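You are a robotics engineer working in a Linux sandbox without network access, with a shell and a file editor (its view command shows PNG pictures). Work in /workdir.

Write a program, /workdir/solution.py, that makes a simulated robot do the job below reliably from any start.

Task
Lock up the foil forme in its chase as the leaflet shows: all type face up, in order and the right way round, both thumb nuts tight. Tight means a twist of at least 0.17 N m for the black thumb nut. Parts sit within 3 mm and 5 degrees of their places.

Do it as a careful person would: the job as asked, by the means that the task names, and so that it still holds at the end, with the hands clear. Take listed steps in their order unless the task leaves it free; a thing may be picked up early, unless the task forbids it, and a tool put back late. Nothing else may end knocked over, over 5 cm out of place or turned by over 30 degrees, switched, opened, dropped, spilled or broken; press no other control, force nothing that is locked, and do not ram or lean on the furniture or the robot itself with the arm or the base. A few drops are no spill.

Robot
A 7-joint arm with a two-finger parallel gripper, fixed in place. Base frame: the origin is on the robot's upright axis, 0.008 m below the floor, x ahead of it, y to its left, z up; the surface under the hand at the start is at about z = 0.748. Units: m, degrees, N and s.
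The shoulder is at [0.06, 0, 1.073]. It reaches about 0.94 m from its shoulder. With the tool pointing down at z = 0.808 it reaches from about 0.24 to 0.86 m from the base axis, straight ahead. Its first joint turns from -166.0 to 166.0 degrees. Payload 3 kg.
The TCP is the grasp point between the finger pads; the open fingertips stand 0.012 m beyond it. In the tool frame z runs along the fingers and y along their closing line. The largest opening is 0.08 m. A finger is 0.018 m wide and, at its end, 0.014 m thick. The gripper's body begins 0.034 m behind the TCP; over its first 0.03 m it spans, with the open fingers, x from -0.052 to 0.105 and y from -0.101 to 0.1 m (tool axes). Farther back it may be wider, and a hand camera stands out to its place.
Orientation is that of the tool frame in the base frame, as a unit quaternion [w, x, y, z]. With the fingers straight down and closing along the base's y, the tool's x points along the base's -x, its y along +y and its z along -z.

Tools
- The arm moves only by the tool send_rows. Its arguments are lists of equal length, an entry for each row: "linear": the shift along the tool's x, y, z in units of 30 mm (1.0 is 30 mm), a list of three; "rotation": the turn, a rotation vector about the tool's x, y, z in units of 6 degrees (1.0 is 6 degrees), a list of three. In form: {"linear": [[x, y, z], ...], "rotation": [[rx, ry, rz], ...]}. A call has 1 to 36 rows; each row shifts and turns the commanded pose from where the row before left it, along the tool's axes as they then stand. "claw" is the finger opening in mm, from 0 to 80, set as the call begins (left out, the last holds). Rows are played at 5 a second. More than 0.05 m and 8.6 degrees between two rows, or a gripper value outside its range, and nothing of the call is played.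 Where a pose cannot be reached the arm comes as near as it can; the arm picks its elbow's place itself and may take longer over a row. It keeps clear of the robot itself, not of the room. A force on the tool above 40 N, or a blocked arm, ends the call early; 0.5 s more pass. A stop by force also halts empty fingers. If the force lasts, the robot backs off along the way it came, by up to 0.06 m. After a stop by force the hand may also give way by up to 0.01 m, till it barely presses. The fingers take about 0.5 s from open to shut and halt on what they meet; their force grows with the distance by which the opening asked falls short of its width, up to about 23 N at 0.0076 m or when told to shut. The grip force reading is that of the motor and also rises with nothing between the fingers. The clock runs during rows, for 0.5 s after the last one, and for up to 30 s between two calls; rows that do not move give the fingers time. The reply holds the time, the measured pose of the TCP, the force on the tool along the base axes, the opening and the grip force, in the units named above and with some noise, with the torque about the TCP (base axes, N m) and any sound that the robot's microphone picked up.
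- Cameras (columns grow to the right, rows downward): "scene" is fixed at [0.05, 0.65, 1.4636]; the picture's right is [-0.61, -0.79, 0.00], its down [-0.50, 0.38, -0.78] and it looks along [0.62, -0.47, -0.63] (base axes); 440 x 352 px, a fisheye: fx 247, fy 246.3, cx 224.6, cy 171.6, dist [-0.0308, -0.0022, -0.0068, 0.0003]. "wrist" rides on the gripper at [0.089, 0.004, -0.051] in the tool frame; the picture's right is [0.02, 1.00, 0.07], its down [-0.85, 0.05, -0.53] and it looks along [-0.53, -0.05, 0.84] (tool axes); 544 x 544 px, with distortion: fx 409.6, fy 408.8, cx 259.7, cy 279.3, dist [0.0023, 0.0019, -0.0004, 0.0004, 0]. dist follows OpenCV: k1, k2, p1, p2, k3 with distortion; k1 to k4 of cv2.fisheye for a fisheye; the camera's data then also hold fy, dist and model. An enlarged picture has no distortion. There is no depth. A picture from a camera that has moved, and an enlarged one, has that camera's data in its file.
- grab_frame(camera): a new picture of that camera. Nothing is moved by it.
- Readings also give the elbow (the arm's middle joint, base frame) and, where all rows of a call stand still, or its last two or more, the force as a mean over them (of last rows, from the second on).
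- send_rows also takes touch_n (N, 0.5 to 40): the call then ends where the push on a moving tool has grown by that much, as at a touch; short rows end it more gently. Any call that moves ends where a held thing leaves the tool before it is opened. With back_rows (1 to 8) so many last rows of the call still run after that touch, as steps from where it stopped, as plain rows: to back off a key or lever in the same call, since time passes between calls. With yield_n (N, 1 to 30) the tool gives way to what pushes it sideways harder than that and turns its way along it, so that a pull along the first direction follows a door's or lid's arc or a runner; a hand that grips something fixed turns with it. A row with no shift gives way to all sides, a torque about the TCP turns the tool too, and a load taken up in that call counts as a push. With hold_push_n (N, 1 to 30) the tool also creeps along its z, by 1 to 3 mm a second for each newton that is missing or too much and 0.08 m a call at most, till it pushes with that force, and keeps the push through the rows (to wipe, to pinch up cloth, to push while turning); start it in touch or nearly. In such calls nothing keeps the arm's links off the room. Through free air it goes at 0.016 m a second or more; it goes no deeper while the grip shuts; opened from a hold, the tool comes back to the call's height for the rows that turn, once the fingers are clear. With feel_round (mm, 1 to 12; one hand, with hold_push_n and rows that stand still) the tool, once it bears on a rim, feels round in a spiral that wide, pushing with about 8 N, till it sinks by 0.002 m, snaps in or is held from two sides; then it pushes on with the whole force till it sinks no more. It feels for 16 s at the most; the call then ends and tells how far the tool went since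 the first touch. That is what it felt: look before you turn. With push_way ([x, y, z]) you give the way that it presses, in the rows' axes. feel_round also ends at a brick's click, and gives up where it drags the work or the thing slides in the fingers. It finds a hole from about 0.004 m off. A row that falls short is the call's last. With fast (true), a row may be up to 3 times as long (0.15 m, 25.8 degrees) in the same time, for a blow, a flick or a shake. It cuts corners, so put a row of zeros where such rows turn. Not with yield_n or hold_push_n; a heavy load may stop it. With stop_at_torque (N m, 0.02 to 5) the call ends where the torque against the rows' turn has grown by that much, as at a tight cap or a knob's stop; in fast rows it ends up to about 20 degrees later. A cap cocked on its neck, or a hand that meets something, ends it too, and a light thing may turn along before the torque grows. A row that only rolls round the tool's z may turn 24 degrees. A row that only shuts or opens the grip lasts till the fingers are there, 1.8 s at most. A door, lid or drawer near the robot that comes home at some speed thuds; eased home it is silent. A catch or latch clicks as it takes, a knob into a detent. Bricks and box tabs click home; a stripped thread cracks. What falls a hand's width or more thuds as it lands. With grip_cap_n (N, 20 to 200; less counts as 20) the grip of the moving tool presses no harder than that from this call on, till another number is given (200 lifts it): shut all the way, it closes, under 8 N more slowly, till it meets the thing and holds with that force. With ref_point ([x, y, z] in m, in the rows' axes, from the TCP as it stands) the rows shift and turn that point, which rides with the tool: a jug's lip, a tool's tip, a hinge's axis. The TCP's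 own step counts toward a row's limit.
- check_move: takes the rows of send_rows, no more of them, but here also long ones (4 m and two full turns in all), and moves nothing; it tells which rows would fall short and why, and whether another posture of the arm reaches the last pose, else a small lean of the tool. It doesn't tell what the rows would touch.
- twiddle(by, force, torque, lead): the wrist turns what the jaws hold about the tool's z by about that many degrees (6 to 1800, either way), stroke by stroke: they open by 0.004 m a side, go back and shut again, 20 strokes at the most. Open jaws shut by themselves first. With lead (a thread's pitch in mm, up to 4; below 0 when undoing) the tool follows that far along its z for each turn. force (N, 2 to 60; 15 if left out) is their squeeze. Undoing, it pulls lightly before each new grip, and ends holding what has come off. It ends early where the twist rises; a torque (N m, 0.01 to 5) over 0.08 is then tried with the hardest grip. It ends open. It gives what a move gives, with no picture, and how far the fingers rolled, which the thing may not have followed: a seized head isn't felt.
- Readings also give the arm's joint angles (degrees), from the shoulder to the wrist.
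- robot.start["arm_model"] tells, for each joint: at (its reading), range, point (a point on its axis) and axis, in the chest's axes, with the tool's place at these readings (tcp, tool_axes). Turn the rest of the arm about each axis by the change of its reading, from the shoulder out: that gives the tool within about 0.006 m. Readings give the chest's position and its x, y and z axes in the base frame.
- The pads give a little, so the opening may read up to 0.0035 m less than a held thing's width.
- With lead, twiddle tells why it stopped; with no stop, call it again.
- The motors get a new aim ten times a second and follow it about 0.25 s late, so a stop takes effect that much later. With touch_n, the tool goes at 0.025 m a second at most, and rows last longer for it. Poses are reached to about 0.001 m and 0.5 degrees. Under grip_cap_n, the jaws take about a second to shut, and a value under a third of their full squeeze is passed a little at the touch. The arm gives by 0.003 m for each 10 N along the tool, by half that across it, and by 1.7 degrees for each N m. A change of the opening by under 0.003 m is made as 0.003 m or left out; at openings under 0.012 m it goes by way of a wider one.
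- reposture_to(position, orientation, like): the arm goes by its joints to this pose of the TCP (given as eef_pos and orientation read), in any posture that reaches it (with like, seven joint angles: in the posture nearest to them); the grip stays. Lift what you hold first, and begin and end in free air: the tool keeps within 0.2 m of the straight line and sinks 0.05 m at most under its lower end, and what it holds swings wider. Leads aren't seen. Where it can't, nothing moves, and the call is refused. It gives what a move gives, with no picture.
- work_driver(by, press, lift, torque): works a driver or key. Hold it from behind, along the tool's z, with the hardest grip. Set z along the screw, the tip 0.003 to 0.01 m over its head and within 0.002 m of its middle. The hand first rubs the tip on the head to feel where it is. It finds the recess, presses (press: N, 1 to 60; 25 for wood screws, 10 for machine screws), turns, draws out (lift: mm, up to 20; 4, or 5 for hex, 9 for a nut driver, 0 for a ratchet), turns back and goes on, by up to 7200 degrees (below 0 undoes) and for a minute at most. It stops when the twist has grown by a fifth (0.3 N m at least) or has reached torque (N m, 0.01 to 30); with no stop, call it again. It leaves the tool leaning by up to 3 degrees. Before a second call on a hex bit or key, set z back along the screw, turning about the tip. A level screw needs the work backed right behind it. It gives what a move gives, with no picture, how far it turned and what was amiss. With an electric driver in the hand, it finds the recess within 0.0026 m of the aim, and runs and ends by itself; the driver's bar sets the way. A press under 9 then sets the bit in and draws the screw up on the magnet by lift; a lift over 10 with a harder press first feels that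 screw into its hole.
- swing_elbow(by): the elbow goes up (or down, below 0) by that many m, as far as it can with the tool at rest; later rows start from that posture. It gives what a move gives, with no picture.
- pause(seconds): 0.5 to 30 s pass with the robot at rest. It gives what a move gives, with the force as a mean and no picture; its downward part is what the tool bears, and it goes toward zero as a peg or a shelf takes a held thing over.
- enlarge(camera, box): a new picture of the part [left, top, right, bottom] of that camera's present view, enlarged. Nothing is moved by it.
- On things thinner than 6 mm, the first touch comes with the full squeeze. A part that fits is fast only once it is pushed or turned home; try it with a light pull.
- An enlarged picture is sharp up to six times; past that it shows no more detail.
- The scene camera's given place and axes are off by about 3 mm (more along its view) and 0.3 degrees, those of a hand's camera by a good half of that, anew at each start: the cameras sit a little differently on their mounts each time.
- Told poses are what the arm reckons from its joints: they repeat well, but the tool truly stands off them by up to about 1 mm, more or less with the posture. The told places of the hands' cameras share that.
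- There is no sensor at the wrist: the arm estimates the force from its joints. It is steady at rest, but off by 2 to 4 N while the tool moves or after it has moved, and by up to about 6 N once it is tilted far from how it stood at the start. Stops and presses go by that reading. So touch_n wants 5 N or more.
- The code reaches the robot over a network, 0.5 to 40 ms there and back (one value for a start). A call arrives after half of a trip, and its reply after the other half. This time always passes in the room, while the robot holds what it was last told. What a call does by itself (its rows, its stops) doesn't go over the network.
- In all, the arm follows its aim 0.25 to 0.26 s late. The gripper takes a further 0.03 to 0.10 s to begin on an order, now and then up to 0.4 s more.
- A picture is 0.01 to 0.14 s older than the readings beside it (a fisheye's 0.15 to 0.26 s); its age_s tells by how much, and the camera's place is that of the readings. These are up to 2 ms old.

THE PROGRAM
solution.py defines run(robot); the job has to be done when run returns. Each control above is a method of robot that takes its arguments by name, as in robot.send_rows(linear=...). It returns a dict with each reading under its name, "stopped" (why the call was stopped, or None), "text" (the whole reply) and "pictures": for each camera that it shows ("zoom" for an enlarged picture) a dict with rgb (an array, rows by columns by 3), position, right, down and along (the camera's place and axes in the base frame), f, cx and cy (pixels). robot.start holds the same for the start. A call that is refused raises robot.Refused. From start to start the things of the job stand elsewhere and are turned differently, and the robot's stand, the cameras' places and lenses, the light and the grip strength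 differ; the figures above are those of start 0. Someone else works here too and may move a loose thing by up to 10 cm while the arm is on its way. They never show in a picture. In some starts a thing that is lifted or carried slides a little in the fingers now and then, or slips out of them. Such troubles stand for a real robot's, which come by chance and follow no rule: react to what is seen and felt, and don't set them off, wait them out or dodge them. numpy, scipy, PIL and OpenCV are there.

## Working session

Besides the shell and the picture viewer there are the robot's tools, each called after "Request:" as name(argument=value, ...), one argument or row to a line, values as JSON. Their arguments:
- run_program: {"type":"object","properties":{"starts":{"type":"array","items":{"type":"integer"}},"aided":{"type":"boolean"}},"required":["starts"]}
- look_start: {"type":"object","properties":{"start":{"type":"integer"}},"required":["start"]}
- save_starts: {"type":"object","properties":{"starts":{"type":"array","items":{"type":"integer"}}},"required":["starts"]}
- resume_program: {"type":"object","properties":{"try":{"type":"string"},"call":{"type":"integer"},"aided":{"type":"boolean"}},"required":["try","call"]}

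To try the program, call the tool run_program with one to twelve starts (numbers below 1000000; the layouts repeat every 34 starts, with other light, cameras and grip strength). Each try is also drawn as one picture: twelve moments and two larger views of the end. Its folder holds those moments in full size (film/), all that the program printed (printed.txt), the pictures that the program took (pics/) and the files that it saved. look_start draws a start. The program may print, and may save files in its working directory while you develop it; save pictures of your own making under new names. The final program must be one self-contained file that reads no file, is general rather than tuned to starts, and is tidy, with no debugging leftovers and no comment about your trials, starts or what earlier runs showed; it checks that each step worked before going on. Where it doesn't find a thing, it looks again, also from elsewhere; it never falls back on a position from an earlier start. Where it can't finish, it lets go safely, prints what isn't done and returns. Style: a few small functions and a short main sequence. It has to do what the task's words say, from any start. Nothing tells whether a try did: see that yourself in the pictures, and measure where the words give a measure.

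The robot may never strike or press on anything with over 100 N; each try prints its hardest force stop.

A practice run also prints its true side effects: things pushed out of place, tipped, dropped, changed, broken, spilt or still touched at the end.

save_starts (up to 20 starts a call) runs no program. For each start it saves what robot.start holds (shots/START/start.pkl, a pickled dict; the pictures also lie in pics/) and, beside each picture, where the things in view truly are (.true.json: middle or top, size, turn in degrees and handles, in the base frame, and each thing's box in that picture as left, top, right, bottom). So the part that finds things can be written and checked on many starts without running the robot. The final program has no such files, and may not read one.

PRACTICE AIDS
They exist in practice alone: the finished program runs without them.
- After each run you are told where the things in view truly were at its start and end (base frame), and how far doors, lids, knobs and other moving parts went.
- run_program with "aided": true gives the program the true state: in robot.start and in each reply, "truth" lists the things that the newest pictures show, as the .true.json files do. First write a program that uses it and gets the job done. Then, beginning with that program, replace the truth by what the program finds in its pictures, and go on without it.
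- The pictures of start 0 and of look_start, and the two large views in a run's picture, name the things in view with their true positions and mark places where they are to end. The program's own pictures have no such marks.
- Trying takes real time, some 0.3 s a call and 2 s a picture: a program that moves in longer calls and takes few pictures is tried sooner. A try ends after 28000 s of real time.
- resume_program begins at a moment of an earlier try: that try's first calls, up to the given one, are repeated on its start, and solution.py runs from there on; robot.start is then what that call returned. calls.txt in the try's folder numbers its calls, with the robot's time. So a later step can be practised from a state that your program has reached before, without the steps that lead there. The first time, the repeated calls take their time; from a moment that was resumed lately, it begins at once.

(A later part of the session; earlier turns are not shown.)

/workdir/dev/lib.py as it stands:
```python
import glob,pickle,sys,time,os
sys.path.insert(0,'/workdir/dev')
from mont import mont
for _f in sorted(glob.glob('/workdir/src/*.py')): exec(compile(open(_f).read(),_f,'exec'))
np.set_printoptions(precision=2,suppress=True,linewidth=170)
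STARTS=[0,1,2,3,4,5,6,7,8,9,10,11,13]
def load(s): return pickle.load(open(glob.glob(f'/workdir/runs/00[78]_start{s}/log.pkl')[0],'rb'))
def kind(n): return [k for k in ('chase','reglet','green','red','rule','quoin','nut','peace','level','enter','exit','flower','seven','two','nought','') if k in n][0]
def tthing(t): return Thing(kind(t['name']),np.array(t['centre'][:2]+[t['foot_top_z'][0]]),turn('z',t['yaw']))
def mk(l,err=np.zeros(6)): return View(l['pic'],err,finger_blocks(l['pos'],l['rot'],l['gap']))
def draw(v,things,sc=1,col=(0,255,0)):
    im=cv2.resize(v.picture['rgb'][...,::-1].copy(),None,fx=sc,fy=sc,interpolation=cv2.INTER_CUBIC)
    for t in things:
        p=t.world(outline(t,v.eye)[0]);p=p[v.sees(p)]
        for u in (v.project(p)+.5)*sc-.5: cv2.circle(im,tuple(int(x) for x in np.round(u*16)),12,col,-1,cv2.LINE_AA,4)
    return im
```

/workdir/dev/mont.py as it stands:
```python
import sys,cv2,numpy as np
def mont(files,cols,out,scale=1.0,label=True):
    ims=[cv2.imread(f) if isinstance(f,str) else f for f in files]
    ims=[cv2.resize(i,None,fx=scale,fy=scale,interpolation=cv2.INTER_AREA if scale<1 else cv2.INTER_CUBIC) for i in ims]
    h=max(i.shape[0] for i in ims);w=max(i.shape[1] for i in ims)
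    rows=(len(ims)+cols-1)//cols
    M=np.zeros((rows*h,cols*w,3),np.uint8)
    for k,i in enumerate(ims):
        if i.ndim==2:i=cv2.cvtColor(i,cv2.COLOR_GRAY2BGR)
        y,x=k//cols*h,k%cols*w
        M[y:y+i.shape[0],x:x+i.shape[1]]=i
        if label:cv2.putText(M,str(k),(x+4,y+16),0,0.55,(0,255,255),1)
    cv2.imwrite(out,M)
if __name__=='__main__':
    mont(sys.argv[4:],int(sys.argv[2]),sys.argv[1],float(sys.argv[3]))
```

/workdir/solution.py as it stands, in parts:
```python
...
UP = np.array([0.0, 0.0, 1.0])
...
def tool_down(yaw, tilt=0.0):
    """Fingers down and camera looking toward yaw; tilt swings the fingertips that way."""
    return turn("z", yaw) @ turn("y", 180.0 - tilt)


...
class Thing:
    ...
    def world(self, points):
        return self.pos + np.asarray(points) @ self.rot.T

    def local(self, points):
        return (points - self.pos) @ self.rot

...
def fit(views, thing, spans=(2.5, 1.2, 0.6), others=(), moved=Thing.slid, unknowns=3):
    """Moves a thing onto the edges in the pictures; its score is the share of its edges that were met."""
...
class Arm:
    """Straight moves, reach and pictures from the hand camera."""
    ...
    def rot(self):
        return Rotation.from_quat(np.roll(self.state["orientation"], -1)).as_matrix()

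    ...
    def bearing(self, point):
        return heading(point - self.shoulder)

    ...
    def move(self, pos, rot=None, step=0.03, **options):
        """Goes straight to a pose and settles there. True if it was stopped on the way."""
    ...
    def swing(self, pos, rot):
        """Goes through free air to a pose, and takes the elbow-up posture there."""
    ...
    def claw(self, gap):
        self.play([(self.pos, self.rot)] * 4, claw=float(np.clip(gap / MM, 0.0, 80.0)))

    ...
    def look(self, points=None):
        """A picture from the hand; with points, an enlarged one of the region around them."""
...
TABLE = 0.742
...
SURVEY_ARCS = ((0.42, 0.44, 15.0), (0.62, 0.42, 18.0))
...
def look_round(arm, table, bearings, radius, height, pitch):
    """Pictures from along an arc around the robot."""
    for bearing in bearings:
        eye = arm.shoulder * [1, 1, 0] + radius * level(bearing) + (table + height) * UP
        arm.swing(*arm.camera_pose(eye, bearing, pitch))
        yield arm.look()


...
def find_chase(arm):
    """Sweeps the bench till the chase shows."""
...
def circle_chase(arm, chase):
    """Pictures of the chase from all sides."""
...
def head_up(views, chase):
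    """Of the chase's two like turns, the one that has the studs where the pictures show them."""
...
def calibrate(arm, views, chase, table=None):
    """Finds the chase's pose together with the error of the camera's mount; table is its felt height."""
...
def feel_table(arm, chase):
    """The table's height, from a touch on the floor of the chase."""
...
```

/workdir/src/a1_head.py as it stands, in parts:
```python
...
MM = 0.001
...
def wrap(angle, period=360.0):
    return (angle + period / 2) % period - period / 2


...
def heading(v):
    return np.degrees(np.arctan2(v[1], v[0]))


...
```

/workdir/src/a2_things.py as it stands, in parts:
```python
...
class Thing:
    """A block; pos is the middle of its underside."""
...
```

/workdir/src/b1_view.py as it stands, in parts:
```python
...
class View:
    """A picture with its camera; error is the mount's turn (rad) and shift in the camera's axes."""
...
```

Request:
run_program(
  starts=[0,1,2,3,5,8,12,14,15,16,17,19],
  aided=true,
)

```text
start 0: the program ran to its end; ended at 106 s after 109 calls; force stops 0; side effects: none; picture: runs/009_start0/film.png
truly, at the start (base frame, m): steel chase middle [0.563, 0.357, 0.761], turned -51.0 degrees; red head furniture middle [0.762, -0.006, 0.754], turned -69.0 degrees; beech reglet middle [0.795, 0.272, 0.754], turned -33.0 degrees; green furniture middle [0.221, 0.766, 0.754], turned 96.0 degrees; green furniture middle [0.522, 0.61, 0.754], turned 104.0 degrees; brass rule middle [0.428, 0.738, 0.759], turned -111.0 degrees; brass rule middle [0.499, 0.178, 0.759], turned -55.0 degrees; peace character type middle [0.277, 0.485, 0.759], turned -17.0 degrees; level character type middle [0.742, 0.191, 0.759], turned 62.0 degrees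; enter character type middle [0.658, 0.187, 0.759], turned 59.0 degrees; exit character type middle [0.298, 0.573, 0.759], turned 110.0 degrees; flower ornament middle [0.357, 0.622, 0.759], turned 134.0 degrees; figure seven type middle [0.899, 0.131, 0.759], turned 159.0 degrees; figure two type middle [0.707, 0.429, 0.759], turned 149.0 degrees; figure nought type middle [0.378, 0.443, 0.759], turned -56.0 degrees; figure two type middle [0.578, 0.138, 0.759], turned 143.0 degrees
truly, at the end (base frame, m): steel chase middle [0.563, 0.357, 0.761], turned -51.0 degrees; red head furniture middle [0.762, -0.006, 0.754], turned -69.0 degrees; beech reglet middle [0.795, 0.272, 0.754], turned -33.0 degrees; green furniture middle [0.221, 0.766, 0.754], turned 96.0 degrees; green furniture middle [0.522, 0.61, 0.754], turned 104.0 degrees; brass rule middle [0.428, 0.738, 0.759], turned -111.0 degrees; brass rule middle [0.499, 0.178, 0.759], turned -55.0 degrees; peace character type middle [0.277, 0.485, 0.759], turned -17.0 degrees; level character type middle [0.742, 0.191, 0.759], turned 62.0 degrees; enter character type middle [0.658, 0.187, 0.759], turned 59.0 degrees; exit character type middle [0.298, 0.573, 0.759], turned 110.0 degrees; flower ornament middle [0.357, 0.622, 0.759], turned 134.0 degrees; figure two type middle [0.707, 0.429, 0.759], turned 149.0 degrees; figure two type middle [0.578, 0.138, 0.759], turned 143.0 degrees; flower ornament middle [0.459, 0.596, 0.759], turned 157.0 degrees; wedge quoin middle [0.603, 0.028, 0.754], turned 146.0 degrees

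start 1: the program ran to its end; ended at 112 s after 109 calls; force stops 0; side effects: none; picture: runs/009_start1/film.png
truly, at the start (base frame, m): steel chase middle [0.491, 0.403, 0.754], turned 57.0 degrees; red head furniture middle [0.081, 0.671, 0.747], turned 26.0 degrees; beech reglet middle [0.69, -0.039, 0.747], turned -136.0 degrees; green furniture middle [0.425, 0.636, 0.747], turned 124.0 degrees; green furniture middle [0.766, 0.274, 0.747], turned -50.0 degrees; brass rule middle [0.257, 0.665, 0.753], turned 135.0 degrees; brass rule middle [0.684, 0.223, 0.753], turned -56.0 degrees; peace character type middle [0.19, 0.431, 0.753], turned -22.0 degrees; level character type middle [0.171, 0.59, 0.753], turned 164.0 degrees; enter character type middle [0.592, 0.135, 0.753], turned 139.0 degrees; exit character type middle [0.282, 0.486, 0.753], turned -50.0 degrees; flower ornament middle [0.539, 0.012, 0.753], turned -158.0 degrees; figure seven type middle [0.548, 0.188, 0.753], turned 141.0 degrees; figure two type middle [0.276, 0.555, 0.753], turned 79.0 degrees; figure nought type middle [0.575, 0.04, 0.753], turned -135.0 degrees; flower ornament middle [0.487, 0.128, 0.753], turned -85.0 degrees
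truly, at the end (base frame, m): steel chase middle [0.491, 0.403, 0.754], turned 57.0 degrees; red head furniture middle [0.081, 0.671, 0.747], turned 26.0 degrees; beech reglet middle [0.69, -0.039, 0.747], turned -136.0 degrees; green furniture middle [0.425, 0.636, 0.747], turned 124.0 degrees; green furniture middle [0.766, 0.274, 0.747], turned -50.0 degrees; brass rule middle [0.257, 0.665, 0.753], turned 135.0 degrees; brass rule middle [0.684, 0.223, 0.753], turned -56.0 degrees; peace character type middle [0.19, 0.431, 0.753], turned -22.0 degrees; level character type middle [0.171, 0.59, 0.753], turned 164.0 degrees; enter character type middle [0.592, 0.135, 0.753], turned 139.0 degrees; exit character type middle [0.282, 0.486, 0.753], turned -50.0 degrees; flower ornament middle [0.539, 0.012, 0.753], turned -158.0 degrees; figure seven type middle [0.548, 0.188, 0.753], turned 141.0 degrees; figure two type middle [0.276, 0.555, 0.753], turned 79.0 degrees; figure nought type middle [0.575, 0.04, 0.753], turned -135.0 degrees; flower ornament middle [0.487, 0.128, 0.753], turned -85.0 degrees

start 2: the program ran to its end; ended at 125 s after 119 calls; force stops 1, the hardest at 44 N; side effects: none; picture: runs/009_start2/film.png
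truly, at the start (base frame, m): steel chase middle [0.585, 0.116, 0.76], turned -81.0 degrees; red head furniture middle [0.673, -0.25, 0.753], turned -55.0 degrees; beech reglet middle [0.542, -0.377, 0.753], turned -79.0 degrees; green furniture middle [0.666, 0.646, 0.753], turned 134.0 degrees; green furniture middle [0.515, 0.631, 0.753], turned 2.0 degrees; brass rule middle [0.681, 0.304, 0.759], turned -175.0 degrees; brass rule middle [0.463, -0.08, 0.759], turned 152.0 degrees; peace character type middle [0.703, 0.454, 0.759], turned -33.0 degrees; level character type middle [0.545, -0.172, 0.759], turned -52.0 degrees; enter character type middle [0.424, 0.354, 0.759], turned -56.0 degrees; exit character type middle [0.665, -0.111, 0.759], turned 30.0 degrees; flower ornament middle [0.42, 0.18, 0.759], turned -166.0 degrees; figure seven type middle [0.602, 0.459, 0.759], turned -125.0 degrees; figure two type middle [0.427, -0.344, 0.759], turned 94.0 degrees; figure nought type middle [0.477, -0.146, 0.759], turned 16.0 degrees; figure two type middle [0.533, 0.373, 0.759], turned 152.0 degrees
truly, at the end (base frame, m): steel chase middle [0.585, 0.116, 0.76], turned -81.0 degrees; green furniture middle [0.666, 0.646, 0.753], turned 134.0 degrees; green furniture middle [0.515, 0.631, 0.753], turned 2.0 degrees; brass rule middle [0.681, 0.304, 0.759], turned -175.0 degrees; peace character type middle [0.703, 0.454, 0.759], turned -33.0 degrees; enter character type middle [0.424, 0.354, 0.759], turned -56.0 degrees; figure seven type middle [0.602, 0.459, 0.759], turned -125.0 degrees; figure two type middle [0.533, 0.373, 0.759], turned 152.0 degrees; flower ornament middle [0.468, 0.316, 0.759], turned 70.0 degrees; wedge quoin middle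 [0.531, 0.52, 0.753], turned 111.0 degrees

start 3: the program ran to its end; ended at 104 s after 106 calls; force stops 0; side effects: none; picture: runs/009_start3/film.png
truly, at the start (base frame, m): steel chase middle [0.597, 0.232, 0.756], turned -65.0 degrees; red head furniture middle [0.597, 0.584, 0.749], turned 69.0 degrees; beech reglet middle [0.406, 0.693, 0.749], turned 164.0 degrees; green furniture middle [0.788, -0.097, 0.749], turned -71.0 degrees; green furniture middle [0.685, -0.254, 0.749], turned -10.0 degrees; brass rule middle [0.534, 0.435, 0.755], turned -55.0 degrees; brass rule middle [0.517, -0.111, 0.755], turned -170.0 degrees; peace character type middle [0.453, 0.518, 0.755], turned -61.0 degrees; level character type middle [0.635, -0.101, 0.755], turned 170.0 degrees; enter character type middle [0.575, -0.275, 0.755], turned 144.0 degrees; exit character type middle [0.709, -0.124, 0.755], turned -86.0 degrees; flower ornament middle [0.627, -0.037, 0.755], turned -168.0 degrees; figure seven type middle [0.458, 0.332, 0.755], turned 59.0 degrees; figure two type middle [0.589, -0.155, 0.755], turned -23.0 degrees; figure nought type middle [0.456, 0.403, 0.755], turned -89.0 degrees; figure two type middle [0.314, 0.511, 0.755], turned 115.0 degrees
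truly, at the end (base frame, m): steel chase middle [0.597, 0.232, 0.756], turned -65.0 degrees; red head furniture middle [0.597, 0.584, 0.749], turned 69.0 degrees; beech reglet middle [0.406, 0.693, 0.749], turned 164.0 degrees; green furniture middle [0.788, -0.097, 0.749], turned -71.0 degrees; green furniture middle [0.685, -0.254, 0.749], turned -10.0 degrees; brass rule middle [0.534, 0.435, 0.755], turned -55.0 degrees; brass rule middle [0.517, -0.111, 0.755], turned -170.0 degrees; peace character type middle [0.453, 0.518, 0.755], turned -61.0 degrees; level character type middle [0.635, -0.101, 0.755], turned 170.0 degrees; enter character type middle [0.575, -0.275, 0.755], turned 144.0 degrees; exit character type middle [0.709, -0.124, 0.755], turned -86.0 degrees; flower ornament middle [0.627, -0.037, 0.755], turned -168.0 degrees; figure two type middle [0.589, -0.155, 0.755], turned -23.0 degrees; figure two type middle [0.314, 0.511, 0.755], turned 115.0 degrees; wedge quoin middle [0.39, 0.269, 0.749], turned 120.0 degrees; wedge quoin middle [0.433, 0.171, 0.749], turned -64.0 degrees

start 5: the program ran to its end; ended at 126 s after 117 calls; force stops 0; side effects: none; picture: runs/009_start5/film.png
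truly, at the start (base frame, m): steel chase middle [0.408, 0.523, 0.752], turned -124.0 degrees; red head furniture middle [0.031, 0.722, 0.745], turned -37.0 degrees; beech reglet middle [0.635, 0.467, 0.745], turned -49.0 degrees; green furniture middle [-0.034, 0.642, 0.745], turned 175.0 degrees; green furniture middle [0.728, 0.19, 0.745], turned -134.0 degrees; brass rule middle [0.224, 0.779, 0.751], turned 119.0 degrees; brass rule middle [0.591, 0.066, 0.751], turned -44.0 degrees; peace character type middle [0.618, 0.215, 0.751], turned -163.0 degrees; level character type middle [0.691, 0.234, 0.751], turned -57.0 degrees; enter character type middle [0.476, 0.2, 0.751], turned 8.0 degrees; exit character type middle [0.216, 0.443, 0.751], turned 164.0 degrees; flower ornament middle [0.759, 0.324, 0.751], turned -115.0 degrees; figure seven type middle [0.173, 0.666, 0.751], turned 68.0 degrees; figure two type middle [0.214, 0.594, 0.751], turned 44.0 degrees; figure nought type middle [0.107, 0.608, 0.751], turned -131.0 degrees; figure two type middle [0.544, 0.31, 0.751], turned 3.0 degrees
truly, at the end (base frame, m): steel chase middle [0.408, 0.523, 0.752], turned -124.0 degrees; red head furniture middle [0.031, 0.722, 0.745], turned -37.0 degrees; beech reglet middle [0.635, 0.467, 0.745], turned -49.0 degrees; green furniture middle [-0.034, 0.642, 0.745], turned 175.0 degrees; green furniture middle [0.728, 0.19, 0.745], turned -134.0 degrees; brass rule middle [0.224, 0.779, 0.751], turned 119.0 degrees; brass rule middle [0.591, 0.066, 0.751], turned -44.0 degrees; peace character type middle [0.618, 0.215, 0.751], turned -163.0 degrees; level character type middle [0.691, 0.234, 0.751], turned -57.0 degrees; enter character type middle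 [0.476, 0.2, 0.751], turned 8.0 degrees; exit character type middle [0.216, 0.443, 0.751], turned 164.0 degrees; flower ornament middle [0.759, 0.324, 0.751], turned -115.0 degrees; figure seven type middle [0.173, 0.666, 0.751], turned 68.0 degrees; figure two type middle [0.214, 0.594, 0.751], turned 44.0 degrees; figure nought type middle [0.107, 0.608, 0.751], turned -131.0 degrees; figure two type middle [0.544, 0.31, 0.751], turned 3.0 degrees

start 8: the program ran to its end; ended at 106 s after 103 calls; force stops 0; side effects: none; picture: runs/009_start8/film.png
truly, at the start (base frame, m): steel chase middle [0.584, 0.452, 0.758], turned 23.0 degrees; red head furniture middle [0.862, 0.213, 0.751], turned -38.0 degrees; beech reglet middle [0.201, 0.768, 0.751], turned -105.0 degrees; green furniture middle [0.511, 0.649, 0.751], turned 128.0 degrees; green furniture middle [0.697, 0.112, 0.751], turned 102.0 degrees; brass rule middle [0.374, 0.648, 0.757], turned -32.0 degrees; brass rule middle [0.813, -0.013, 0.757], turned 86.0 degrees; peace character type middle [0.189, 0.627, 0.757], turned -59.0 degrees; level character type middle [0.669, 0.265, 0.757], turned 112.0 degrees; enter character type middle [0.734, 0.347, 0.757], turned 14.0 degrees; exit character type middle [0.277, 0.584, 0.757], turned 132.0 degrees; flower ornament middle [0.261, 0.453, 0.757], turned -21.0 degrees; figure seven type middle [0.772, 0.199, 0.757], turned -142.0 degrees; figure two type middle [0.553, 0.212, 0.757], turned 151.0 degrees; figure nought type middle [0.345, 0.448, 0.757], turned 124.0 degrees; figure two type middle [0.311, 0.478, 0.757], turned -158.0 degrees
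truly, at the end (base frame, m): steel chase middle [0.584, 0.452, 0.758], turned 23.0 degrees; red head furniture middle [0.862, 0.213, 0.751], turned -38.0 degrees; beech reglet middle [0.201, 0.768, 0.751], turned -105.0 degrees; green furniture middle [0.511, 0.649, 0.751], turned 128.0 degrees; green furniture middle [0.697, 0.112, 0.751], turned 102.0 degrees; brass rule middle [0.374, 0.648, 0.757], turned -32.0 degrees; brass rule middle [0.813, -0.013, 0.757], turned 86.0 degrees; peace character type middle [0.189, 0.627, 0.757], turned -59.0 degrees; level character type middle [0.669, 0.265, 0.757], turned 112.0 degrees; enter character type middle [0.734, 0.347, 0.757], turned 14.0 degrees; exit character type middle [0.277, 0.584, 0.757], turned 132.0 degrees; flower ornament middle [0.261, 0.453, 0.757], turned -21.0 degrees; figure seven type middle [0.772, 0.199, 0.757], turned -142.0 degrees; figure two type middle [0.553, 0.212, 0.757], turned 151.0 degrees; figure nought type middle [0.345, 0.448, 0.757], turned 124.0 degrees; figure two type middle [0.311, 0.478, 0.757], turned -158.0 degrees

start 12: the program ran to its end; ended at 126 s after 116 calls; force stops 0; side effects: none; picture: runs/009_start12/film.png
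truly, at the start (base frame, m): steel chase middle [0.413, 0.49, 0.752], turned -37.0 degrees; red head furniture middle [-0.02, 0.74, 0.745], turned -90.0 degrees; beech reglet middle [0.247, 0.833, 0.745], turned -179.0 degrees; green furniture middle [0.508, 0.606, 0.745], turned -36.0 degrees; green furniture middle [0.71, 0.228, 0.745], turned -123.0 degrees; brass rule middle [0.338, 0.659, 0.75], turned 57.0 degrees; brass rule middle [0.573, 0.64, 0.75], turned 154.0 degrees; peace character type middle [0.584, 0.284, 0.75], turned -10.0 degrees; level character type middle [0.528, 0.222, 0.75], turned -28.0 degrees; enter character type middle [0.08, 0.728, 0.75], turned -148.0 degrees; exit character type middle [0.647, 0.35, 0.75], turned -117.0 degrees; flower ornament middle [0.082, 0.59, 0.75], turned -81.0 degrees; figure seven type middle [0.149, 0.671, 0.75], turned -76.0 degrees; figure two type middle [0.24, 0.621, 0.75], turned -77.0 degrees; figure nought type middle [0.226, 0.538, 0.75], turned -113.0 degrees; figure two type middle [0.549, 0.421, 0.75], turned -125.0 degrees
truly, at the end (base frame, m): steel chase middle [0.413, 0.49, 0.752], turned -37.0 degrees; red head furniture middle [-0.02, 0.74, 0.745], turned -90.0 degrees; beech reglet middle [0.247, 0.833, 0.745], turned -179.0 degrees; green furniture middle [0.508, 0.606, 0.745], turned -36.0 degrees; green furniture middle [0.71, 0.228, 0.745], turned -123.0 degrees; brass rule middle [0.338, 0.659, 0.75], turned 57.0 degrees; brass rule middle [0.573, 0.64, 0.75], turned 154.0 degrees; peace character type middle [0.584, 0.284, 0.75], turned -10.0 degrees; level character type middle [0.528, 0.222, 0.75], turned -28.0 degrees; enter character type middle [0.08, 0.728, 0.75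], turned -148.0 degrees; exit character type middle [0.647, 0.35, 0.75], turned -117.0 degrees; flower ornament middle [0.082, 0.59, 0.75], turned -81.0 degrees; figure seven type middle [0.149, 0.671, 0.75], turned -76.0 degrees; figure two type middle [0.24, 0.621, 0.75], turned -77.0 degrees; figure nought type middle [0.226, 0.538, 0.75], turned -113.0 degrees; figure two type middle [0.549, 0.421, 0.75], turned -125.0 degrees

start 14: the program ran to its end; ended at 127 s after 118 calls; force stops 0; side effects: none; picture: runs/009_start14/film.png
truly, at the start (base frame, m): steel chase middle [0.394, 0.475, 0.743], turned -50.0 degrees; red head furniture middle [0.67, 0.465, 0.736], turned -11.0 degrees; beech reglet middle [0.827, 0.223, 0.736], turned 90.0 degrees; green furniture middle [0.319, 0.723, 0.736], turned 14.0 degrees; green furniture middle [0.33, 0.645, 0.736], turned -148.0 degrees; brass rule middle [0.075, 0.839, 0.742], turned 145.0 degrees; brass rule middle [0.529, 0.575, 0.742], turned 142.0 degrees; peace character type middle [0.2, 0.444, 0.742], turned 53.0 degrees; level character type middle [0.14, 0.532, 0.742], turned 110.0 degrees; enter character type middle [0.488, 0.307, 0.742], turned 37.0 degrees; exit character type middle [0.567, 0.201, 0.742], turned 138.0 degrees; flower ornament middle [0.52, 0.378, 0.742], turned -27.0 degrees; figure seven type middle [0.226, 0.634, 0.742], turned 148.0 degrees; figure nought type middle [0.089, 0.641, 0.742], turned -67.0 degrees; figure two type middle [0.672, 0.366, 0.742], turned -26.0 degrees; flower ornament middle [0.206, 0.576, 0.742], turned -2.0 degrees
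truly, at the end (base frame, m): steel chase middle [0.394, 0.475, 0.743], turned -50.0 degrees; red head furniture middle [0.67, 0.465, 0.736], turned -11.0 degrees; beech reglet middle [0.827, 0.223, 0.736], turned 90.0 degrees; green furniture middle [0.319, 0.723, 0.736], turned 14.0 degrees; green furniture middle [0.33, 0.645, 0.736], turned -148.0 degrees; brass rule middle [0.075, 0.839, 0.742], turned 145.0 degrees; brass rule middle [0.529, 0.575, 0.742], turned 142.0 degrees; peace character type middle [0.2, 0.444, 0.742], turned 53.0 degrees; enter character type middle [0.488, 0.307, 0.742], turned 37.0 degrees; exit character type middle [0.567, 0.201, 0.742], turned 138.0 degrees; flower ornament middle [0.52, 0.378, 0.742], turned -27.0 degrees; figure seven type middle [0.226, 0.634, 0.742], turned 148.0 degrees; figure nought type middle [0.089, 0.641, 0.742], turned -67.0 degrees; flower ornament middle [0.206, 0.576, 0.742], turned -2.0 degrees; wedge quoin middle [0.506, 0.17, 0.736], turned -95.0 degrees; wedge quoin middle [0.281, 0.33, 0.736], turned 56.0 degrees

start 15: the program ran to its end; ended at 110 s after 106 calls; force stops 0; side effects: none; picture: runs/009_start15/film.png
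truly, at the start (base frame, m): steel chase middle [0.397, 0.394, 0.752], turned -54.0 degrees; red head furniture middle [0.65, 0.134, 0.745], turned -52.0 degrees; beech reglet middle [0.693, 0.265, 0.745], turned -87.0 degrees; green furniture middle [0.124, 0.782, 0.745], turned -110.0 degrees; green furniture middle [0.526, 0.511, 0.745], turned -39.0 degrees; brass rule middle [0.28, 0.719, 0.751], turned 5.0 degrees; brass rule middle [0.572, 0.314, 0.751], turned -143.0 degrees; peace character type middle [0.475, 0.178, 0.751], turned -8.0 degrees; level character type middle [0.56, -0.029, 0.751], turned -169.0 degrees; enter character type middle [0.192, 0.41, 0.751], turned -157.0 degrees; exit character type middle [0.594, 0.047, 0.751], turned 132.0 degrees; flower ornament middle [0.546, 0.116, 0.751], turned -102.0 degrees; figure seven type middle [0.176, 0.52, 0.751], turned 55.0 degrees; figure two type middle [0.286, 0.508, 0.751], turned 66.0 degrees; figure nought type middle [0.39, 0.583, 0.751], turned 145.0 degrees; figure two type middle [0.316, 0.584, 0.751], turned -136.0 degrees
truly, at the end (base frame, m): steel chase middle [0.397, 0.394, 0.752], turned -54.0 degrees; red head furniture middle [0.65, 0.134, 0.745], turned -52.0 degrees; beech reglet middle [0.693, 0.265, 0.745], turned -87.0 degrees; green furniture middle [0.124, 0.782, 0.745], turned -110.0 degrees; green furniture middle [0.526, 0.511, 0.745], turned -39.0 degrees; brass rule middle [0.28, 0.719, 0.751], turned 5.0 degrees; brass rule middle [0.572, 0.314, 0.751], turned -143.0 degrees; peace character type middle [0.475, 0.178, 0.751], turned -8.0 degrees; level character type middle [0.56, -0.029, 0.751], turned -169.0 degrees; enter character type middle [0.192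, 0.41, 0.751], turned -157.0 degrees; exit character type middle [0.594, 0.047, 0.751], turned 132.0 degrees; flower ornament middle [0.546, 0.116, 0.751], turned -102.0 degrees; figure seven type middle [0.176, 0.52, 0.751], turned 55.0 degrees; figure two type middle [0.286, 0.508, 0.751], turned 66.0 degrees; figure nought type middle [0.39, 0.583, 0.751], turned 145.0 degrees; figure two type middle [0.316, 0.584, 0.751], turned -136.0 degrees

start 16: the program ran to its end; ended at 104 s after 106 calls; force stops 0; side effects: none; picture: runs/009_start16/film.png
truly, at the start (base frame, m): steel chase middle [0.471, 0.475, 0.753], turned -48.0 degrees; beech reglet middle [0.536, 0.691, 0.746], turned -89.0 degrees; green furniture middle [0.712, 0.333, 0.746], turned -25.0 degrees; green furniture middle [0.756, 0.08, 0.746], turned -69.0 degrees; brass rule middle [0.329, 0.719, 0.752], turned -14.0 degrees; brass rule middle [0.673, 0.582, 0.752], turned 115.0 degrees; peace character type middle [0.662, 0.148, 0.752], turned -38.0 degrees; level character type middle [0.282, 0.521, 0.752], turned 104.0 degrees; enter character type middle [0.689, 0.246, 0.752], turned 102.0 degrees; exit character type middle [0.206, 0.623, 0.752], turned -119.0 degrees; flower ornament middle [0.317, 0.636, 0.752], turned -98.0 degrees; figure seven type middle [0.354, 0.593, 0.752], turned -29.0 degrees; figure two type middle [0.54, 0.332, 0.752], turned 131.0 degrees; figure two type middle [0.559, 0.274, 0.752], turned -108.0 degrees; flower ornament middle [0.625, 0.555, 0.752], turned 136.0 degrees; wedge quoin middle [0.35, 0.402, 0.746], turned -43.0 degrees
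truly, at the end (base frame, m): steel chase middle [0.471, 0.475, 0.753], turned -48.0 degrees; red head furniture middle [0.163, 0.815, 0.746], turned 86.0 degrees; beech reglet middle [0.536, 0.691, 0.746], turned -89.0 degrees; green furniture middle [0.712, 0.333, 0.746], turned -25.0 degrees; green furniture middle [0.756, 0.08, 0.746], turned -69.0 degrees; brass rule middle [0.329, 0.719, 0.752], turned -14.0 degrees; brass rule middle [0.673, 0.582, 0.752], turned 115.0 degrees; peace character type middle [0.662, 0.148, 0.752], turned -38.0 degrees; level character type middle [0.282, 0.521, 0.752], turned 104.0 degrees; enter character type middle [0.689, 0.246, 0.752], turned 102.0 degrees; exit character type middle [0.206, 0.623, 0.752], turned -119.0 degrees; figure two type middle [0.54, 0.332, 0.752], turned 131.0 degrees; figure two type middle [0.559, 0.274, 0.752], turned -108.0 degrees; flower ornament middle [0.625, 0.555, 0.752], turned 136.0 degrees; wedge quoin middle [0.35, 0.402, 0.746], turned -43.0 degrees; wedge quoin middle [0.417, 0.322, 0.746], turned -28.0 degrees

start 17: the program ran to its end; ended at 119 s after 115 calls; force stops 0; side effects: none; picture: runs/009_start17/film.png
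truly, at the start (base frame, m): steel chase middle [0.496, 0.284, 0.753], turned -71.0 degrees; red head furniture middle [0.475, 0.498, 0.746], turned -74.0 degrees; beech reglet middle [0.75, -0.155, 0.746], turned -106.0 degrees; green furniture middle [0.197, 0.674, 0.746], turned -105.0 degrees; green furniture middle [0.812, -0.001, 0.746], turned 6.0 degrees; brass rule middle [0.384, 0.732, 0.752], turned 150.0 degrees; brass rule middle [0.666, -0.087, 0.752], turned -137.0 degrees; peace character type middle [0.373, 0.597, 0.752], turned -99.0 degrees; level character type middle [0.361, 0.48, 0.752], turned 4.0 degrees; enter character type middle [0.629, 0.159, 0.752], turned -118.0 degrees; exit character type middle [0.604, 0.077, 0.752], turned 118.0 degrees; flower ornament middle [0.73, 0.16, 0.752], turned -65.0 degrees; figure seven type middle [0.436, 0.433, 0.752], turned -54.0 degrees; figure two type middle [0.677, 0.108, 0.752], turned 68.0 degrees; figure nought type middle [0.502, 0.615, 0.752], turned -47.0 degrees; figure two type middle [0.718, 0.31, 0.752], turned 151.0 degrees
truly, at the end (base frame, m): steel chase middle [0.496, 0.284, 0.753], turned -71.0 degrees; red head furniture middle [0.475, 0.498, 0.746], turned -74.0 degrees; beech reglet middle [0.75, -0.155, 0.746], turned -106.0 degrees; green furniture middle [0.197, 0.674, 0.746], turned -105.0 degrees; green furniture middle [0.812, -0.001, 0.746], turned 6.0 degrees; brass rule middle [0.384, 0.732, 0.752], turned 150.0 degrees; brass rule middle [0.666, -0.087, 0.752], turned -137.0 degrees; peace character type middle [0.373, 0.597, 0.752], turned -99.0 degrees; level character type middle [0.361, 0.48, 0.752], turned 4.0 degrees; enter character type middle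 [0.629, 0.159, 0.752], turned -118.0 degrees; exit character type middle [0.604, 0.077, 0.752], turned 118.0 degrees; flower ornament middle [0.73, 0.16, 0.752], turned -65.0 degrees; figure seven type middle [0.436, 0.433, 0.752], turned -54.0 degrees; figure two type middle [0.677, 0.108, 0.752], turned 68.0 degrees; figure nought type middle [0.502, 0.615, 0.752], turned -47.0 degrees; figure two type middle [0.718, 0.31, 0.752], turned 151.0 degrees

start 19: the program ran to its end; ended at 121 s after 116 calls; force stops 0; side effects: none; picture: runs/009_start19/film.png
truly, at the start (base frame, m): steel chase middle [0.608, 0.383, 0.746], turned 62.0 degrees; red head furniture middle [0.52, 0.617, 0.739], turned 88.0 degrees; beech reglet middle [0.22, 0.656, 0.739], turned -6.0 degrees; green furniture middle [0.884, 0.238, 0.739], turned 149.0 degrees; green furniture middle [0.474, 0.148, 0.739], turned 128.0 degrees; brass rule middle [0.34, 0.787, 0.745], turned -173.0 degrees; brass rule middle [0.755, 0.242, 0.745], turned -38.0 degrees; peace character type middle [0.381, 0.604, 0.745], turned -167.0 degrees; level character type middle [0.393, 0.467, 0.745], turned -162.0 degrees; enter character type middle [0.268, 0.467, 0.745], turned -9.0 degrees; exit character type middle [0.628, 0.168, 0.745], turned -155.0 degrees; flower ornament middle [0.433, 0.533, 0.745], turned -117.0 degrees; figure seven type middle [0.508, 0.239, 0.745], turned 152.0 degrees; figure two type middle [0.706, 0.073, 0.745], turned 138.0 degrees; figure nought type middle [0.29, 0.53, 0.745], turned -157.0 degrees; figure two type middle [0.598, 0.084, 0.745], turned 74.0 degrees
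truly, at the end (base frame, m): steel chase middle [0.608, 0.383, 0.746], turned 62.0 degrees; red head furniture middle [0.52, 0.617, 0.739], turned 88.0 degrees; beech reglet middle [0.22, 0.656, 0.739], turned -6.0 degrees; green furniture middle [0.884, 0.238, 0.739], turned 149.0 degrees; green furniture middle [0.474, 0.148, 0.739], turned 128.0 degrees; brass rule middle [0.34, 0.787, 0.745], turned -173.0 degrees; brass rule middle [0.755, 0.242, 0.745], turned -38.0 degrees; level character type middle [0.393, 0.467, 0.745], turned -162.0 degrees; enter character type middle [0.268, 0.467, 0.745], turned -9.0 degrees; exit character type middle [0.628, 0.168, 0.745], turned -155.0 degrees; figure seven type middle [0.508, 0.239, 0.745], turned 152.0 degrees; figure two type middle [0.706, 0.073, 0.745], turned 138.0 degrees; figure two type middle [0.598, 0.084, 0.745], turned 74.0 degrees; wedge quoin middle [0.218, 0.543, 0.739], turned 172.0 degrees; wedge quoin middle [0.362, 0.331, 0.739], turned 108.0 degrees
```

```bash
cd /workdir && cat >> dev/lib.py <<'EOF'
STARTS2=[0,1,2,3,5,8,12,14,15,16,17,19]
def load2(s):
    D=pickle.load(open(f'/workdir/runs/009_start{s}/log.pkl','rb'))
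    for k in('calib','survey','out'): D[k]=[View(p,D['err'],[Thing('finger',*f) for f in F]) for p,F in D[k]]
    D['chase']=Thing('chase',*D['c'][2]);return D
EOF
python3 - <<'EOF'
exec(open('/workdir/dev/lib.py').read())
for s in STARTS2:
    D=load2(s);t=tthing(D['T'][0]) if D['T'] else None
    print(s,D['can'],D['T'][0]['name'] if t else '',*[f'{(p-t.pos)/MM} {wrap(heading(r[:,0])-t.yaw):.1f}' for p,r,sc in D['c']] if t else '','%.2f'%D['c'][0][2],D['err']/MM)
print(D['cwd'])
EOF
grep -n -i "stop" runs/009_start2/calls.txt | cut -c1-250; sed -n 28,42p runs/009_start2/calls.txt | cut -c1-200; cat runs/009_start2/printed.txt
```

```text
0 True steel chase [ 0.32  3.03 -4.1 ] 179.9 [-0.05 -0.   -0.62] -0.2 [-0.05 -0.   -0.61] -0.2 1.00 [-1.31 -0.25  2.47 -2.1  -1.39 -2.86]
1 True steel chase [ 1.65 -1.13  3.07] -0.3 [ 0.11 -0.98  0.06] 0.2 [ 0.11 -0.98  0.07] 0.2 1.00 [-1.18  5.14 -6.72 -1.15 -2.13  3.66]
2 True steel chase [ 2.99  0.85 -0.3 ] -179.7 [0.56 0.95 0.87] 0.3 [0.55 0.95 0.81] 0.3 1.00 [-0.34  0.48  0.78 -0.05 -1.56 -1.27]
3 True steel chase [ 1.11 -1.   -0.38] 179.4 [-0.5   0.76  0.33] -0.4 [-0.5   0.76  0.32] -0.4 1.00 [-0.91  2.18 -2.11  0.47 -0.57 -0.15]
5 True steel chase [ 2.51  2.93 -1.22] -179.8 [-0.42 -0.97 -0.04] 0.3 [-0.42 -0.97  0.01] 0.3 0.99 [ 2.43  0.4  -1.64  0.22 -2.91 -2.42]
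8 True steel chase [ 1.82 -2.19 -1.21] -0.4 [ 0.38 -0.35  0.93] -0.2 [ 0.39 -0.35  0.86] -0.2 0.99 [-2.97  1.09 -3.19  1.16 -0.5  -0.94]
12 True steel chase [ 2.12 -1.3  -1.77] 179.8 [ 0.45 -0.65 -0.12] -0.1 [ 0.45 -0.65 -0.12] -0.1 1.00 [-5.09  0.32 -1.41  1.   -1.91 -0.81]
14 True steel chase [-1.11 -2.12 -2.84] -179.5 [-0.33 -0.57  0.61] 0.5 [-0.33 -0.57  0.61] 0.5 1.00 [-6.22 -0.27 -0.48 -0.48 -0.16 -1.92]
15 True steel chase [ 1.34 -2.23  2.97] -179.7 [-0.02  0.11  0.65] 0.4 [-0.01  0.11  0.58] 0.4 1.00 [-3.72  4.39 -0.01  1.31 -2.22  3.01]
16 True steel chase [3.55 3.21 1.85] -179.9 [0.03 0.42 0.4 ] 0.3 [0.03 0.42 0.45] 0.2 1.00 [ 1.61  2.85 -1.58 -0.24 -3.58  0.57]
17 True steel chase [ 0.51 -0.06  2.11] 180.0 [-0.45  0.4   1.46] 0.1 [-0.45  0.41  1.35] 0.1 1.00 [-0.67  3.67 -1.98 -0.26 -0.7   1.09]
19 True steel chase [ 2.52  3.1  -0.8 ] -0.3 [0.01 0.58 0.83] -0.5 [0.01 0.58 0.88] -0.5 0.99 [-4.7  -1.16  2.96  0.12 -4.52 -0.93]
/workdir/runs/009_start19
28 38.4 s pause
29 38.4 s grab_frame
30 41.1 s reposture_to
31 42.1 s pause
32 42.1 s grab_frame
33 46.7 s reposture_to
34 47.7 s pause
35 47.7 s grab_frame
36 49.1 s reposture_to
37 50.1 s pause
38 50.1 s grab_frame
39 52.0 s send_rows
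40 53.9 s send_rows
41 56.3 s send_rows
42 58.2 s send_rows
```

```bash
cd /workdir && awk '{printf "%s %s %s; ",$1,$2,substr($4,1,4)}' runs/009_start2/calls.txt; python3 - <<'EOF'
import json,glob,numpy as np
for f in sorted(glob.glob('/workdir/runs/009_start2/pics/*_wrist.json'))[:10]:
    j=json.load(open(f));print(f[-14:],np.round(j['position'],2),np.round(j['along'],2))
EOF
python3 dev/mont.py v/m.png 5 0.45 $(ls runs/009_start2/pics/*_wrist.png | head -10)
```

```text
1 1.0 paus; 2 1.0 grab; 3 3.2 repo; 4 4.2 paus; 5 4.2 grab; 6 7.1 repo; 7 8.1 paus; 8 8.1 grab; 9 13.1 send; 10 14.1 paus; 11 14.1 grab; 12 18.9 repo; 13 19.9 paus; 14 19.9 grab; 15 22.7 repo; 16 23.7 paus; 17 23.8 grab; 18 26.5 repo; 19 27.5 paus; 20 27.5 grab; 21 30.1 repo; 22 31.1 paus; 23 31.1 grab; 24 34.1 repo; 25 35.1 paus; 26 35.1 grab; 27 37.4 repo; 28 38.4 paus; 29 38.4 grab; 30 41.1 repo; 31 42.1 paus; 32 42.1 grab; 33 46.7 repo; 34 47.7 paus; 35 47.7 grab; 36 49.1 repo; 37 50.1 paus; 38 50.1 grab; 39 52.0 send; 40 53.9 send; 41 56.3 send; 42 58.2 send; 43 59.9 send; 44 63.3 repo; 45 64.3 paus; 46 64.3 grab; 47 66.4 repo; 48 67.4 paus; 49 67.4 grab; 50 68.9 repo; 51 69.9 paus; 52 69.9 grab; 53 71.9 repo; 54 72.9 paus; 55 72.9 grab; 56 74.4 repo; 57 75.4 paus; 58 75.4 grab; 59 76.9 repo; 60 77.9 paus; 61 77.9 grab; 62 79.6 repo; 63 80.6 paus; 64 80.6 grab; 65 82.9 repo; 66 83.9 paus; 67 83.9 grab; 68 85.3 repo; 69 86.3 paus; 70 86.3 grab; 71 87.7 repo; 72 88.7 paus; 73 88.7 grab; 74 90.7 repo; 75 91.7 paus; 76 91.7 grab; 77 93.0 repo; 78 94.0 paus; 79 94.0 grab; 80 95.5 repo; 81 96.5 paus; 82 96.5 grab; 83 98.5 repo; 84 99.5 paus; 85 99.5 grab; 86 102.2 repo; 87 103.2 paus; 88 103.2 grab; 89 104.3 repo; 90 105.3 paus; 91 105.3 grab; 92 106.3 repo; 93 107.3 paus; 94 107.3 grab; 95 109.0 repo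; 96 110.0 paus; 97 110.0 grab; 98 111.1 repo; 99 112.1 paus; 100 112.1 grab; 101 113.0 repo; 102 114.0 paus; 103 114.0 grab; 104 115.0 repo; 105 116.0 paus; 106 116.0 grab; 107 117.0 repo; 108 118.0 paus; 109 118.0 grab; 110 119.7 repo; 111 120.7 paus; 112 120.7 grab; 113 121.8 repo; 114 122.8 paus; 115 122.8 grab; 116 123.8 repo; 117 124.8 paus; 118 124.8 grab; 000_wrist.json [0.14 0.35 1.08] [ 0.49 -0.05 -0.87]
002_wrist.json [0.14 0.35 1.08] [ 0.49 -0.05 -0.87]
005_wrist.json [0.24 0.38 1.18] [ 0.16  0.22 -0.96]
009_wrist.json [0.02 0.42 1.18] [ 0.03  0.26 -0.97]
014_wrist.json [-0.15  0.35  1.18] [-0.08  0.26 -0.96]
018_wrist.json [0.4  0.24 1.18] [ 0.24  0.11 -0.96]
021_wrist.json [0.48 0.04 1.18] [ 0.26 -0.03 -0.96]
025_wrist.json [0.56 0.11 1.05] [ 0.16 -0.01 -0.99]
028_wrist.json [0.54 0.23 1.02] [ 0.13 -0.47 -0.87]
032_wrist.json [0.4  0.07 0.98] [ 0.69  0.1  -0.72]
```

View /workdir/v/m.png

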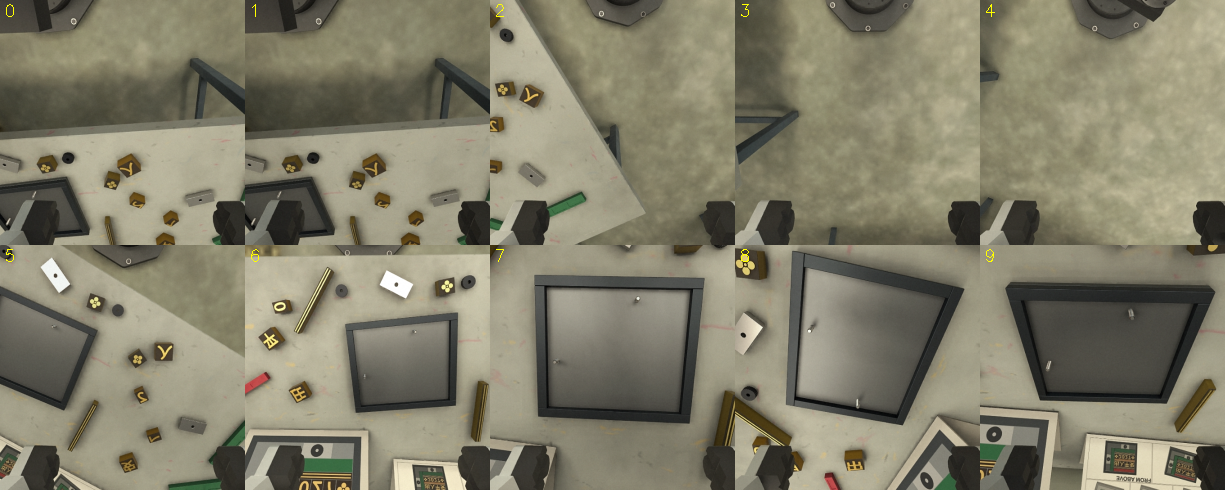

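```bash
cd /workdir && cat > dev/trace.py <<'EOF'


import pickle as _pk, time as _time, traceback as _tb
np.set_printoptions(precision=2,suppress=True,linewidth=200)
_LOG=[None]
def note(*a):
    if _LOG[0] is None: _LOG[0]=open('trace.txt','w')
    print(*a,file=_LOG[0],flush=True)
class Traced:
    def __init__(s,r): s.r=r;s.start=r.start;s.Refused=r.Refused;s.n=0;s.truth=r.start.get('truth')
    def __getattr__(s,name):
        def f(**k):
            o={a:b for a,b in k.items() if a not in('linear','rotation','like','orientation','position','camera')}
            who='/'.join(x.name for x in _tb.extract_stack()[:-1] if x.name not in('run','<module>','f','play','w','_run','main','<listcomp>'))[-60:]
            try: x=getattr(s.r,name)(**k)
            except s.Refused as e: note('  REFUSED',name,who,o,str(e)[:300]);raise
            s.n+=1
            if x.get('truth'): s.truth=x['truth']
            if 'eef_pos' in x and name not in('grab_frame','enlarge'):
                note(' ',s.n,name[:4],who,len(k.get('linear',[])),o or '',np.array(x['eef_pos'])*1e3,'F',np.round(x['force'],1),'w %.1f g %.0f'%(x['gripper_width']*1e3,x['grasp_force']),'q',np.round(x['joint angles']).astype(int),'STOP '+str(x['stopped']) if x['stopped'] else '')
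                if name=='twiddle' or 'feel_round' in k or 'hold_push_n' in k: note('   ',{a:b for a,b in x.items() if a not in('text','truth','pictures','eef_pos','orientation','force','joint angles','elbow','chest position','chest axes','gripper_width','grasp_force')})
            else: note(' ',s.n,name,who,o or '')
            return x
        return f
EOF
cat > dev/x1.py <<'EOF'
def run(robot):
    robot=Traced(robot);arm=Arm(robot)
    ahead=arm.bearing(arm.pos)
    for b in (ahead,ahead+30,100,108,ahead+60):
        list(look_round(arm,TABLE,[b],*SURVEY_ARCS[0]));robot.grab_frame(camera='scene')
    list(look_round(arm,TABLE,[60,10],*SURVEY_ARCS[0]))
    c0=find_chase(arm);V=circle_chase(arm,c0);c1=head_up(V,calibrate(arm,V,c0));tz=feel_table(arm,c1);c=calibrate(arm,V,c1,tz)
    arm.claw(0)
    # finger profile against the lower stud
    for yaw in (0,90):
        R=tool_down(c.yaw+yaw)
        for h in (15,10,5,1.5):
            arm.swing(c.world([0,-.02,.16]),R);c2=fit([arm.look()],c);note('chase moved',c.local(c2.pos)/MM,wrap(c2.yaw-c.yaw),c2.score);c=c2
            p=c.world(np.array([-27.2,-45,8+12+h])*MM)
            arm.move(p);arm.move(p-c.rot[:,1]*.02,step=MM*1.1,touch_n=5)
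            note('yaw',yaw,'h',h,'gap to stud',c.local(arm.pos)[1]/MM+69.6,np.array(arm.state['force'])@c.rot)
            arm.move(p);arm.move(p+.1*UP)
    for F in (8,12,18,25):
        p=c.world(np.array([0,72,8+12+2])*MM);arm.move(p+.05*UP);arm.move(p)
        arm.move(p+c.rot[:,1]*.012,step=MM*1.1,touch_n=F);note('F',F,c.local(arm.pos)/MM,np.array(arm.state['force'])@c.rot)
        arm.move(p);arm.move(p+.05*UP);arm.move(c.world([0,-.02,.16]));c2=fit([arm.look()],c,(6,3,1.2,.6));note('chase moved',c.local(c2.pos)/MM,wrap(c2.yaw-c.yaw),c2.score);c=c2
    for b in ([100,50,320,270],): robot.enlarge(camera='scene',box=b)
EOF
cat src/*.py dev/trace.py dev/x1.py > solution.py
```

```text
(no output)
```

Request:
run_program(
  starts=[2],
  aided=true,
)

```text
start 2: the program ran to its end; ended at 198 s after 144 calls; force stops 0; side effects: none; picture: runs/010_start2/film.png
truly, at the start (base frame, m): steel chase middle [0.585, 0.116, 0.76], turned -81.0 degrees; red head furniture middle [0.673, -0.25, 0.753], turned -55.0 degrees; beech reglet middle [0.542, -0.377, 0.753], turned -79.0 degrees; green furniture middle [0.666, 0.646, 0.753], turned 134.0 degrees; green furniture middle [0.515, 0.631, 0.753], turned 2.0 degrees; brass rule middle [0.681, 0.304, 0.759], turned -175.0 degrees; brass rule middle [0.463, -0.08, 0.759], turned 152.0 degrees; peace character type middle [0.703, 0.454, 0.759], turned -33.0 degrees; level character type middle [0.545, -0.172, 0.759], turned -52.0 degrees; enter character type middle [0.424, 0.354, 0.759], turned -56.0 degrees; exit character type middle [0.665, -0.111, 0.759], turned 30.0 degrees; flower ornament middle [0.42, 0.18, 0.759], turned -166.0 degrees; figure seven type middle [0.602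, 0.459, 0.759], turned -125.0 degrees; figure two type middle [0.427, -0.344, 0.759], turned 94.0 degrees; figure nought type middle [0.477, -0.146, 0.759], turned 16.0 degrees; figure two type middle [0.533, 0.373, 0.759], turned 152.0 degrees
truly, at the end (base frame, m): steel chase middle [0.59, 0.117, 0.76], turned -81.0 degrees; red head furniture middle [0.673, -0.25, 0.753], turned -55.0 degrees; beech reglet middle [0.542, -0.377, 0.753], turned -79.0 degrees; green furniture middle [0.666, 0.646, 0.753], turned 134.0 degrees; green furniture middle [0.515, 0.631, 0.753], turned 2.0 degrees; brass rule middle [0.681, 0.304, 0.759], turned -175.0 degrees; brass rule middle [0.463, -0.08, 0.759], turned 152.0 degrees; peace character type middle [0.703, 0.454, 0.759], turned -33.0 degrees; level character type middle [0.545, -0.172, 0.759], turned -52.0 degrees; enter character type middle [0.424, 0.354, 0.759], turned -56.0 degrees; exit character type middle [0.665, -0.111, 0.759], turned 30.0 degrees; flower ornament middle [0.42, 0.18, 0.759], turned -166.0 degrees; figure seven type middle [0.602, 0.459, 0.759], turned -125.0 degrees; figure two type middle [0.427, -0.344, 0.759], turned 94.0 degrees; figure nought type middle [0.477, -0.146, 0.759], turned 16.0 degrees; figure two type middle [0.533, 0.373, 0.759], turned 152.0 degrees
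```

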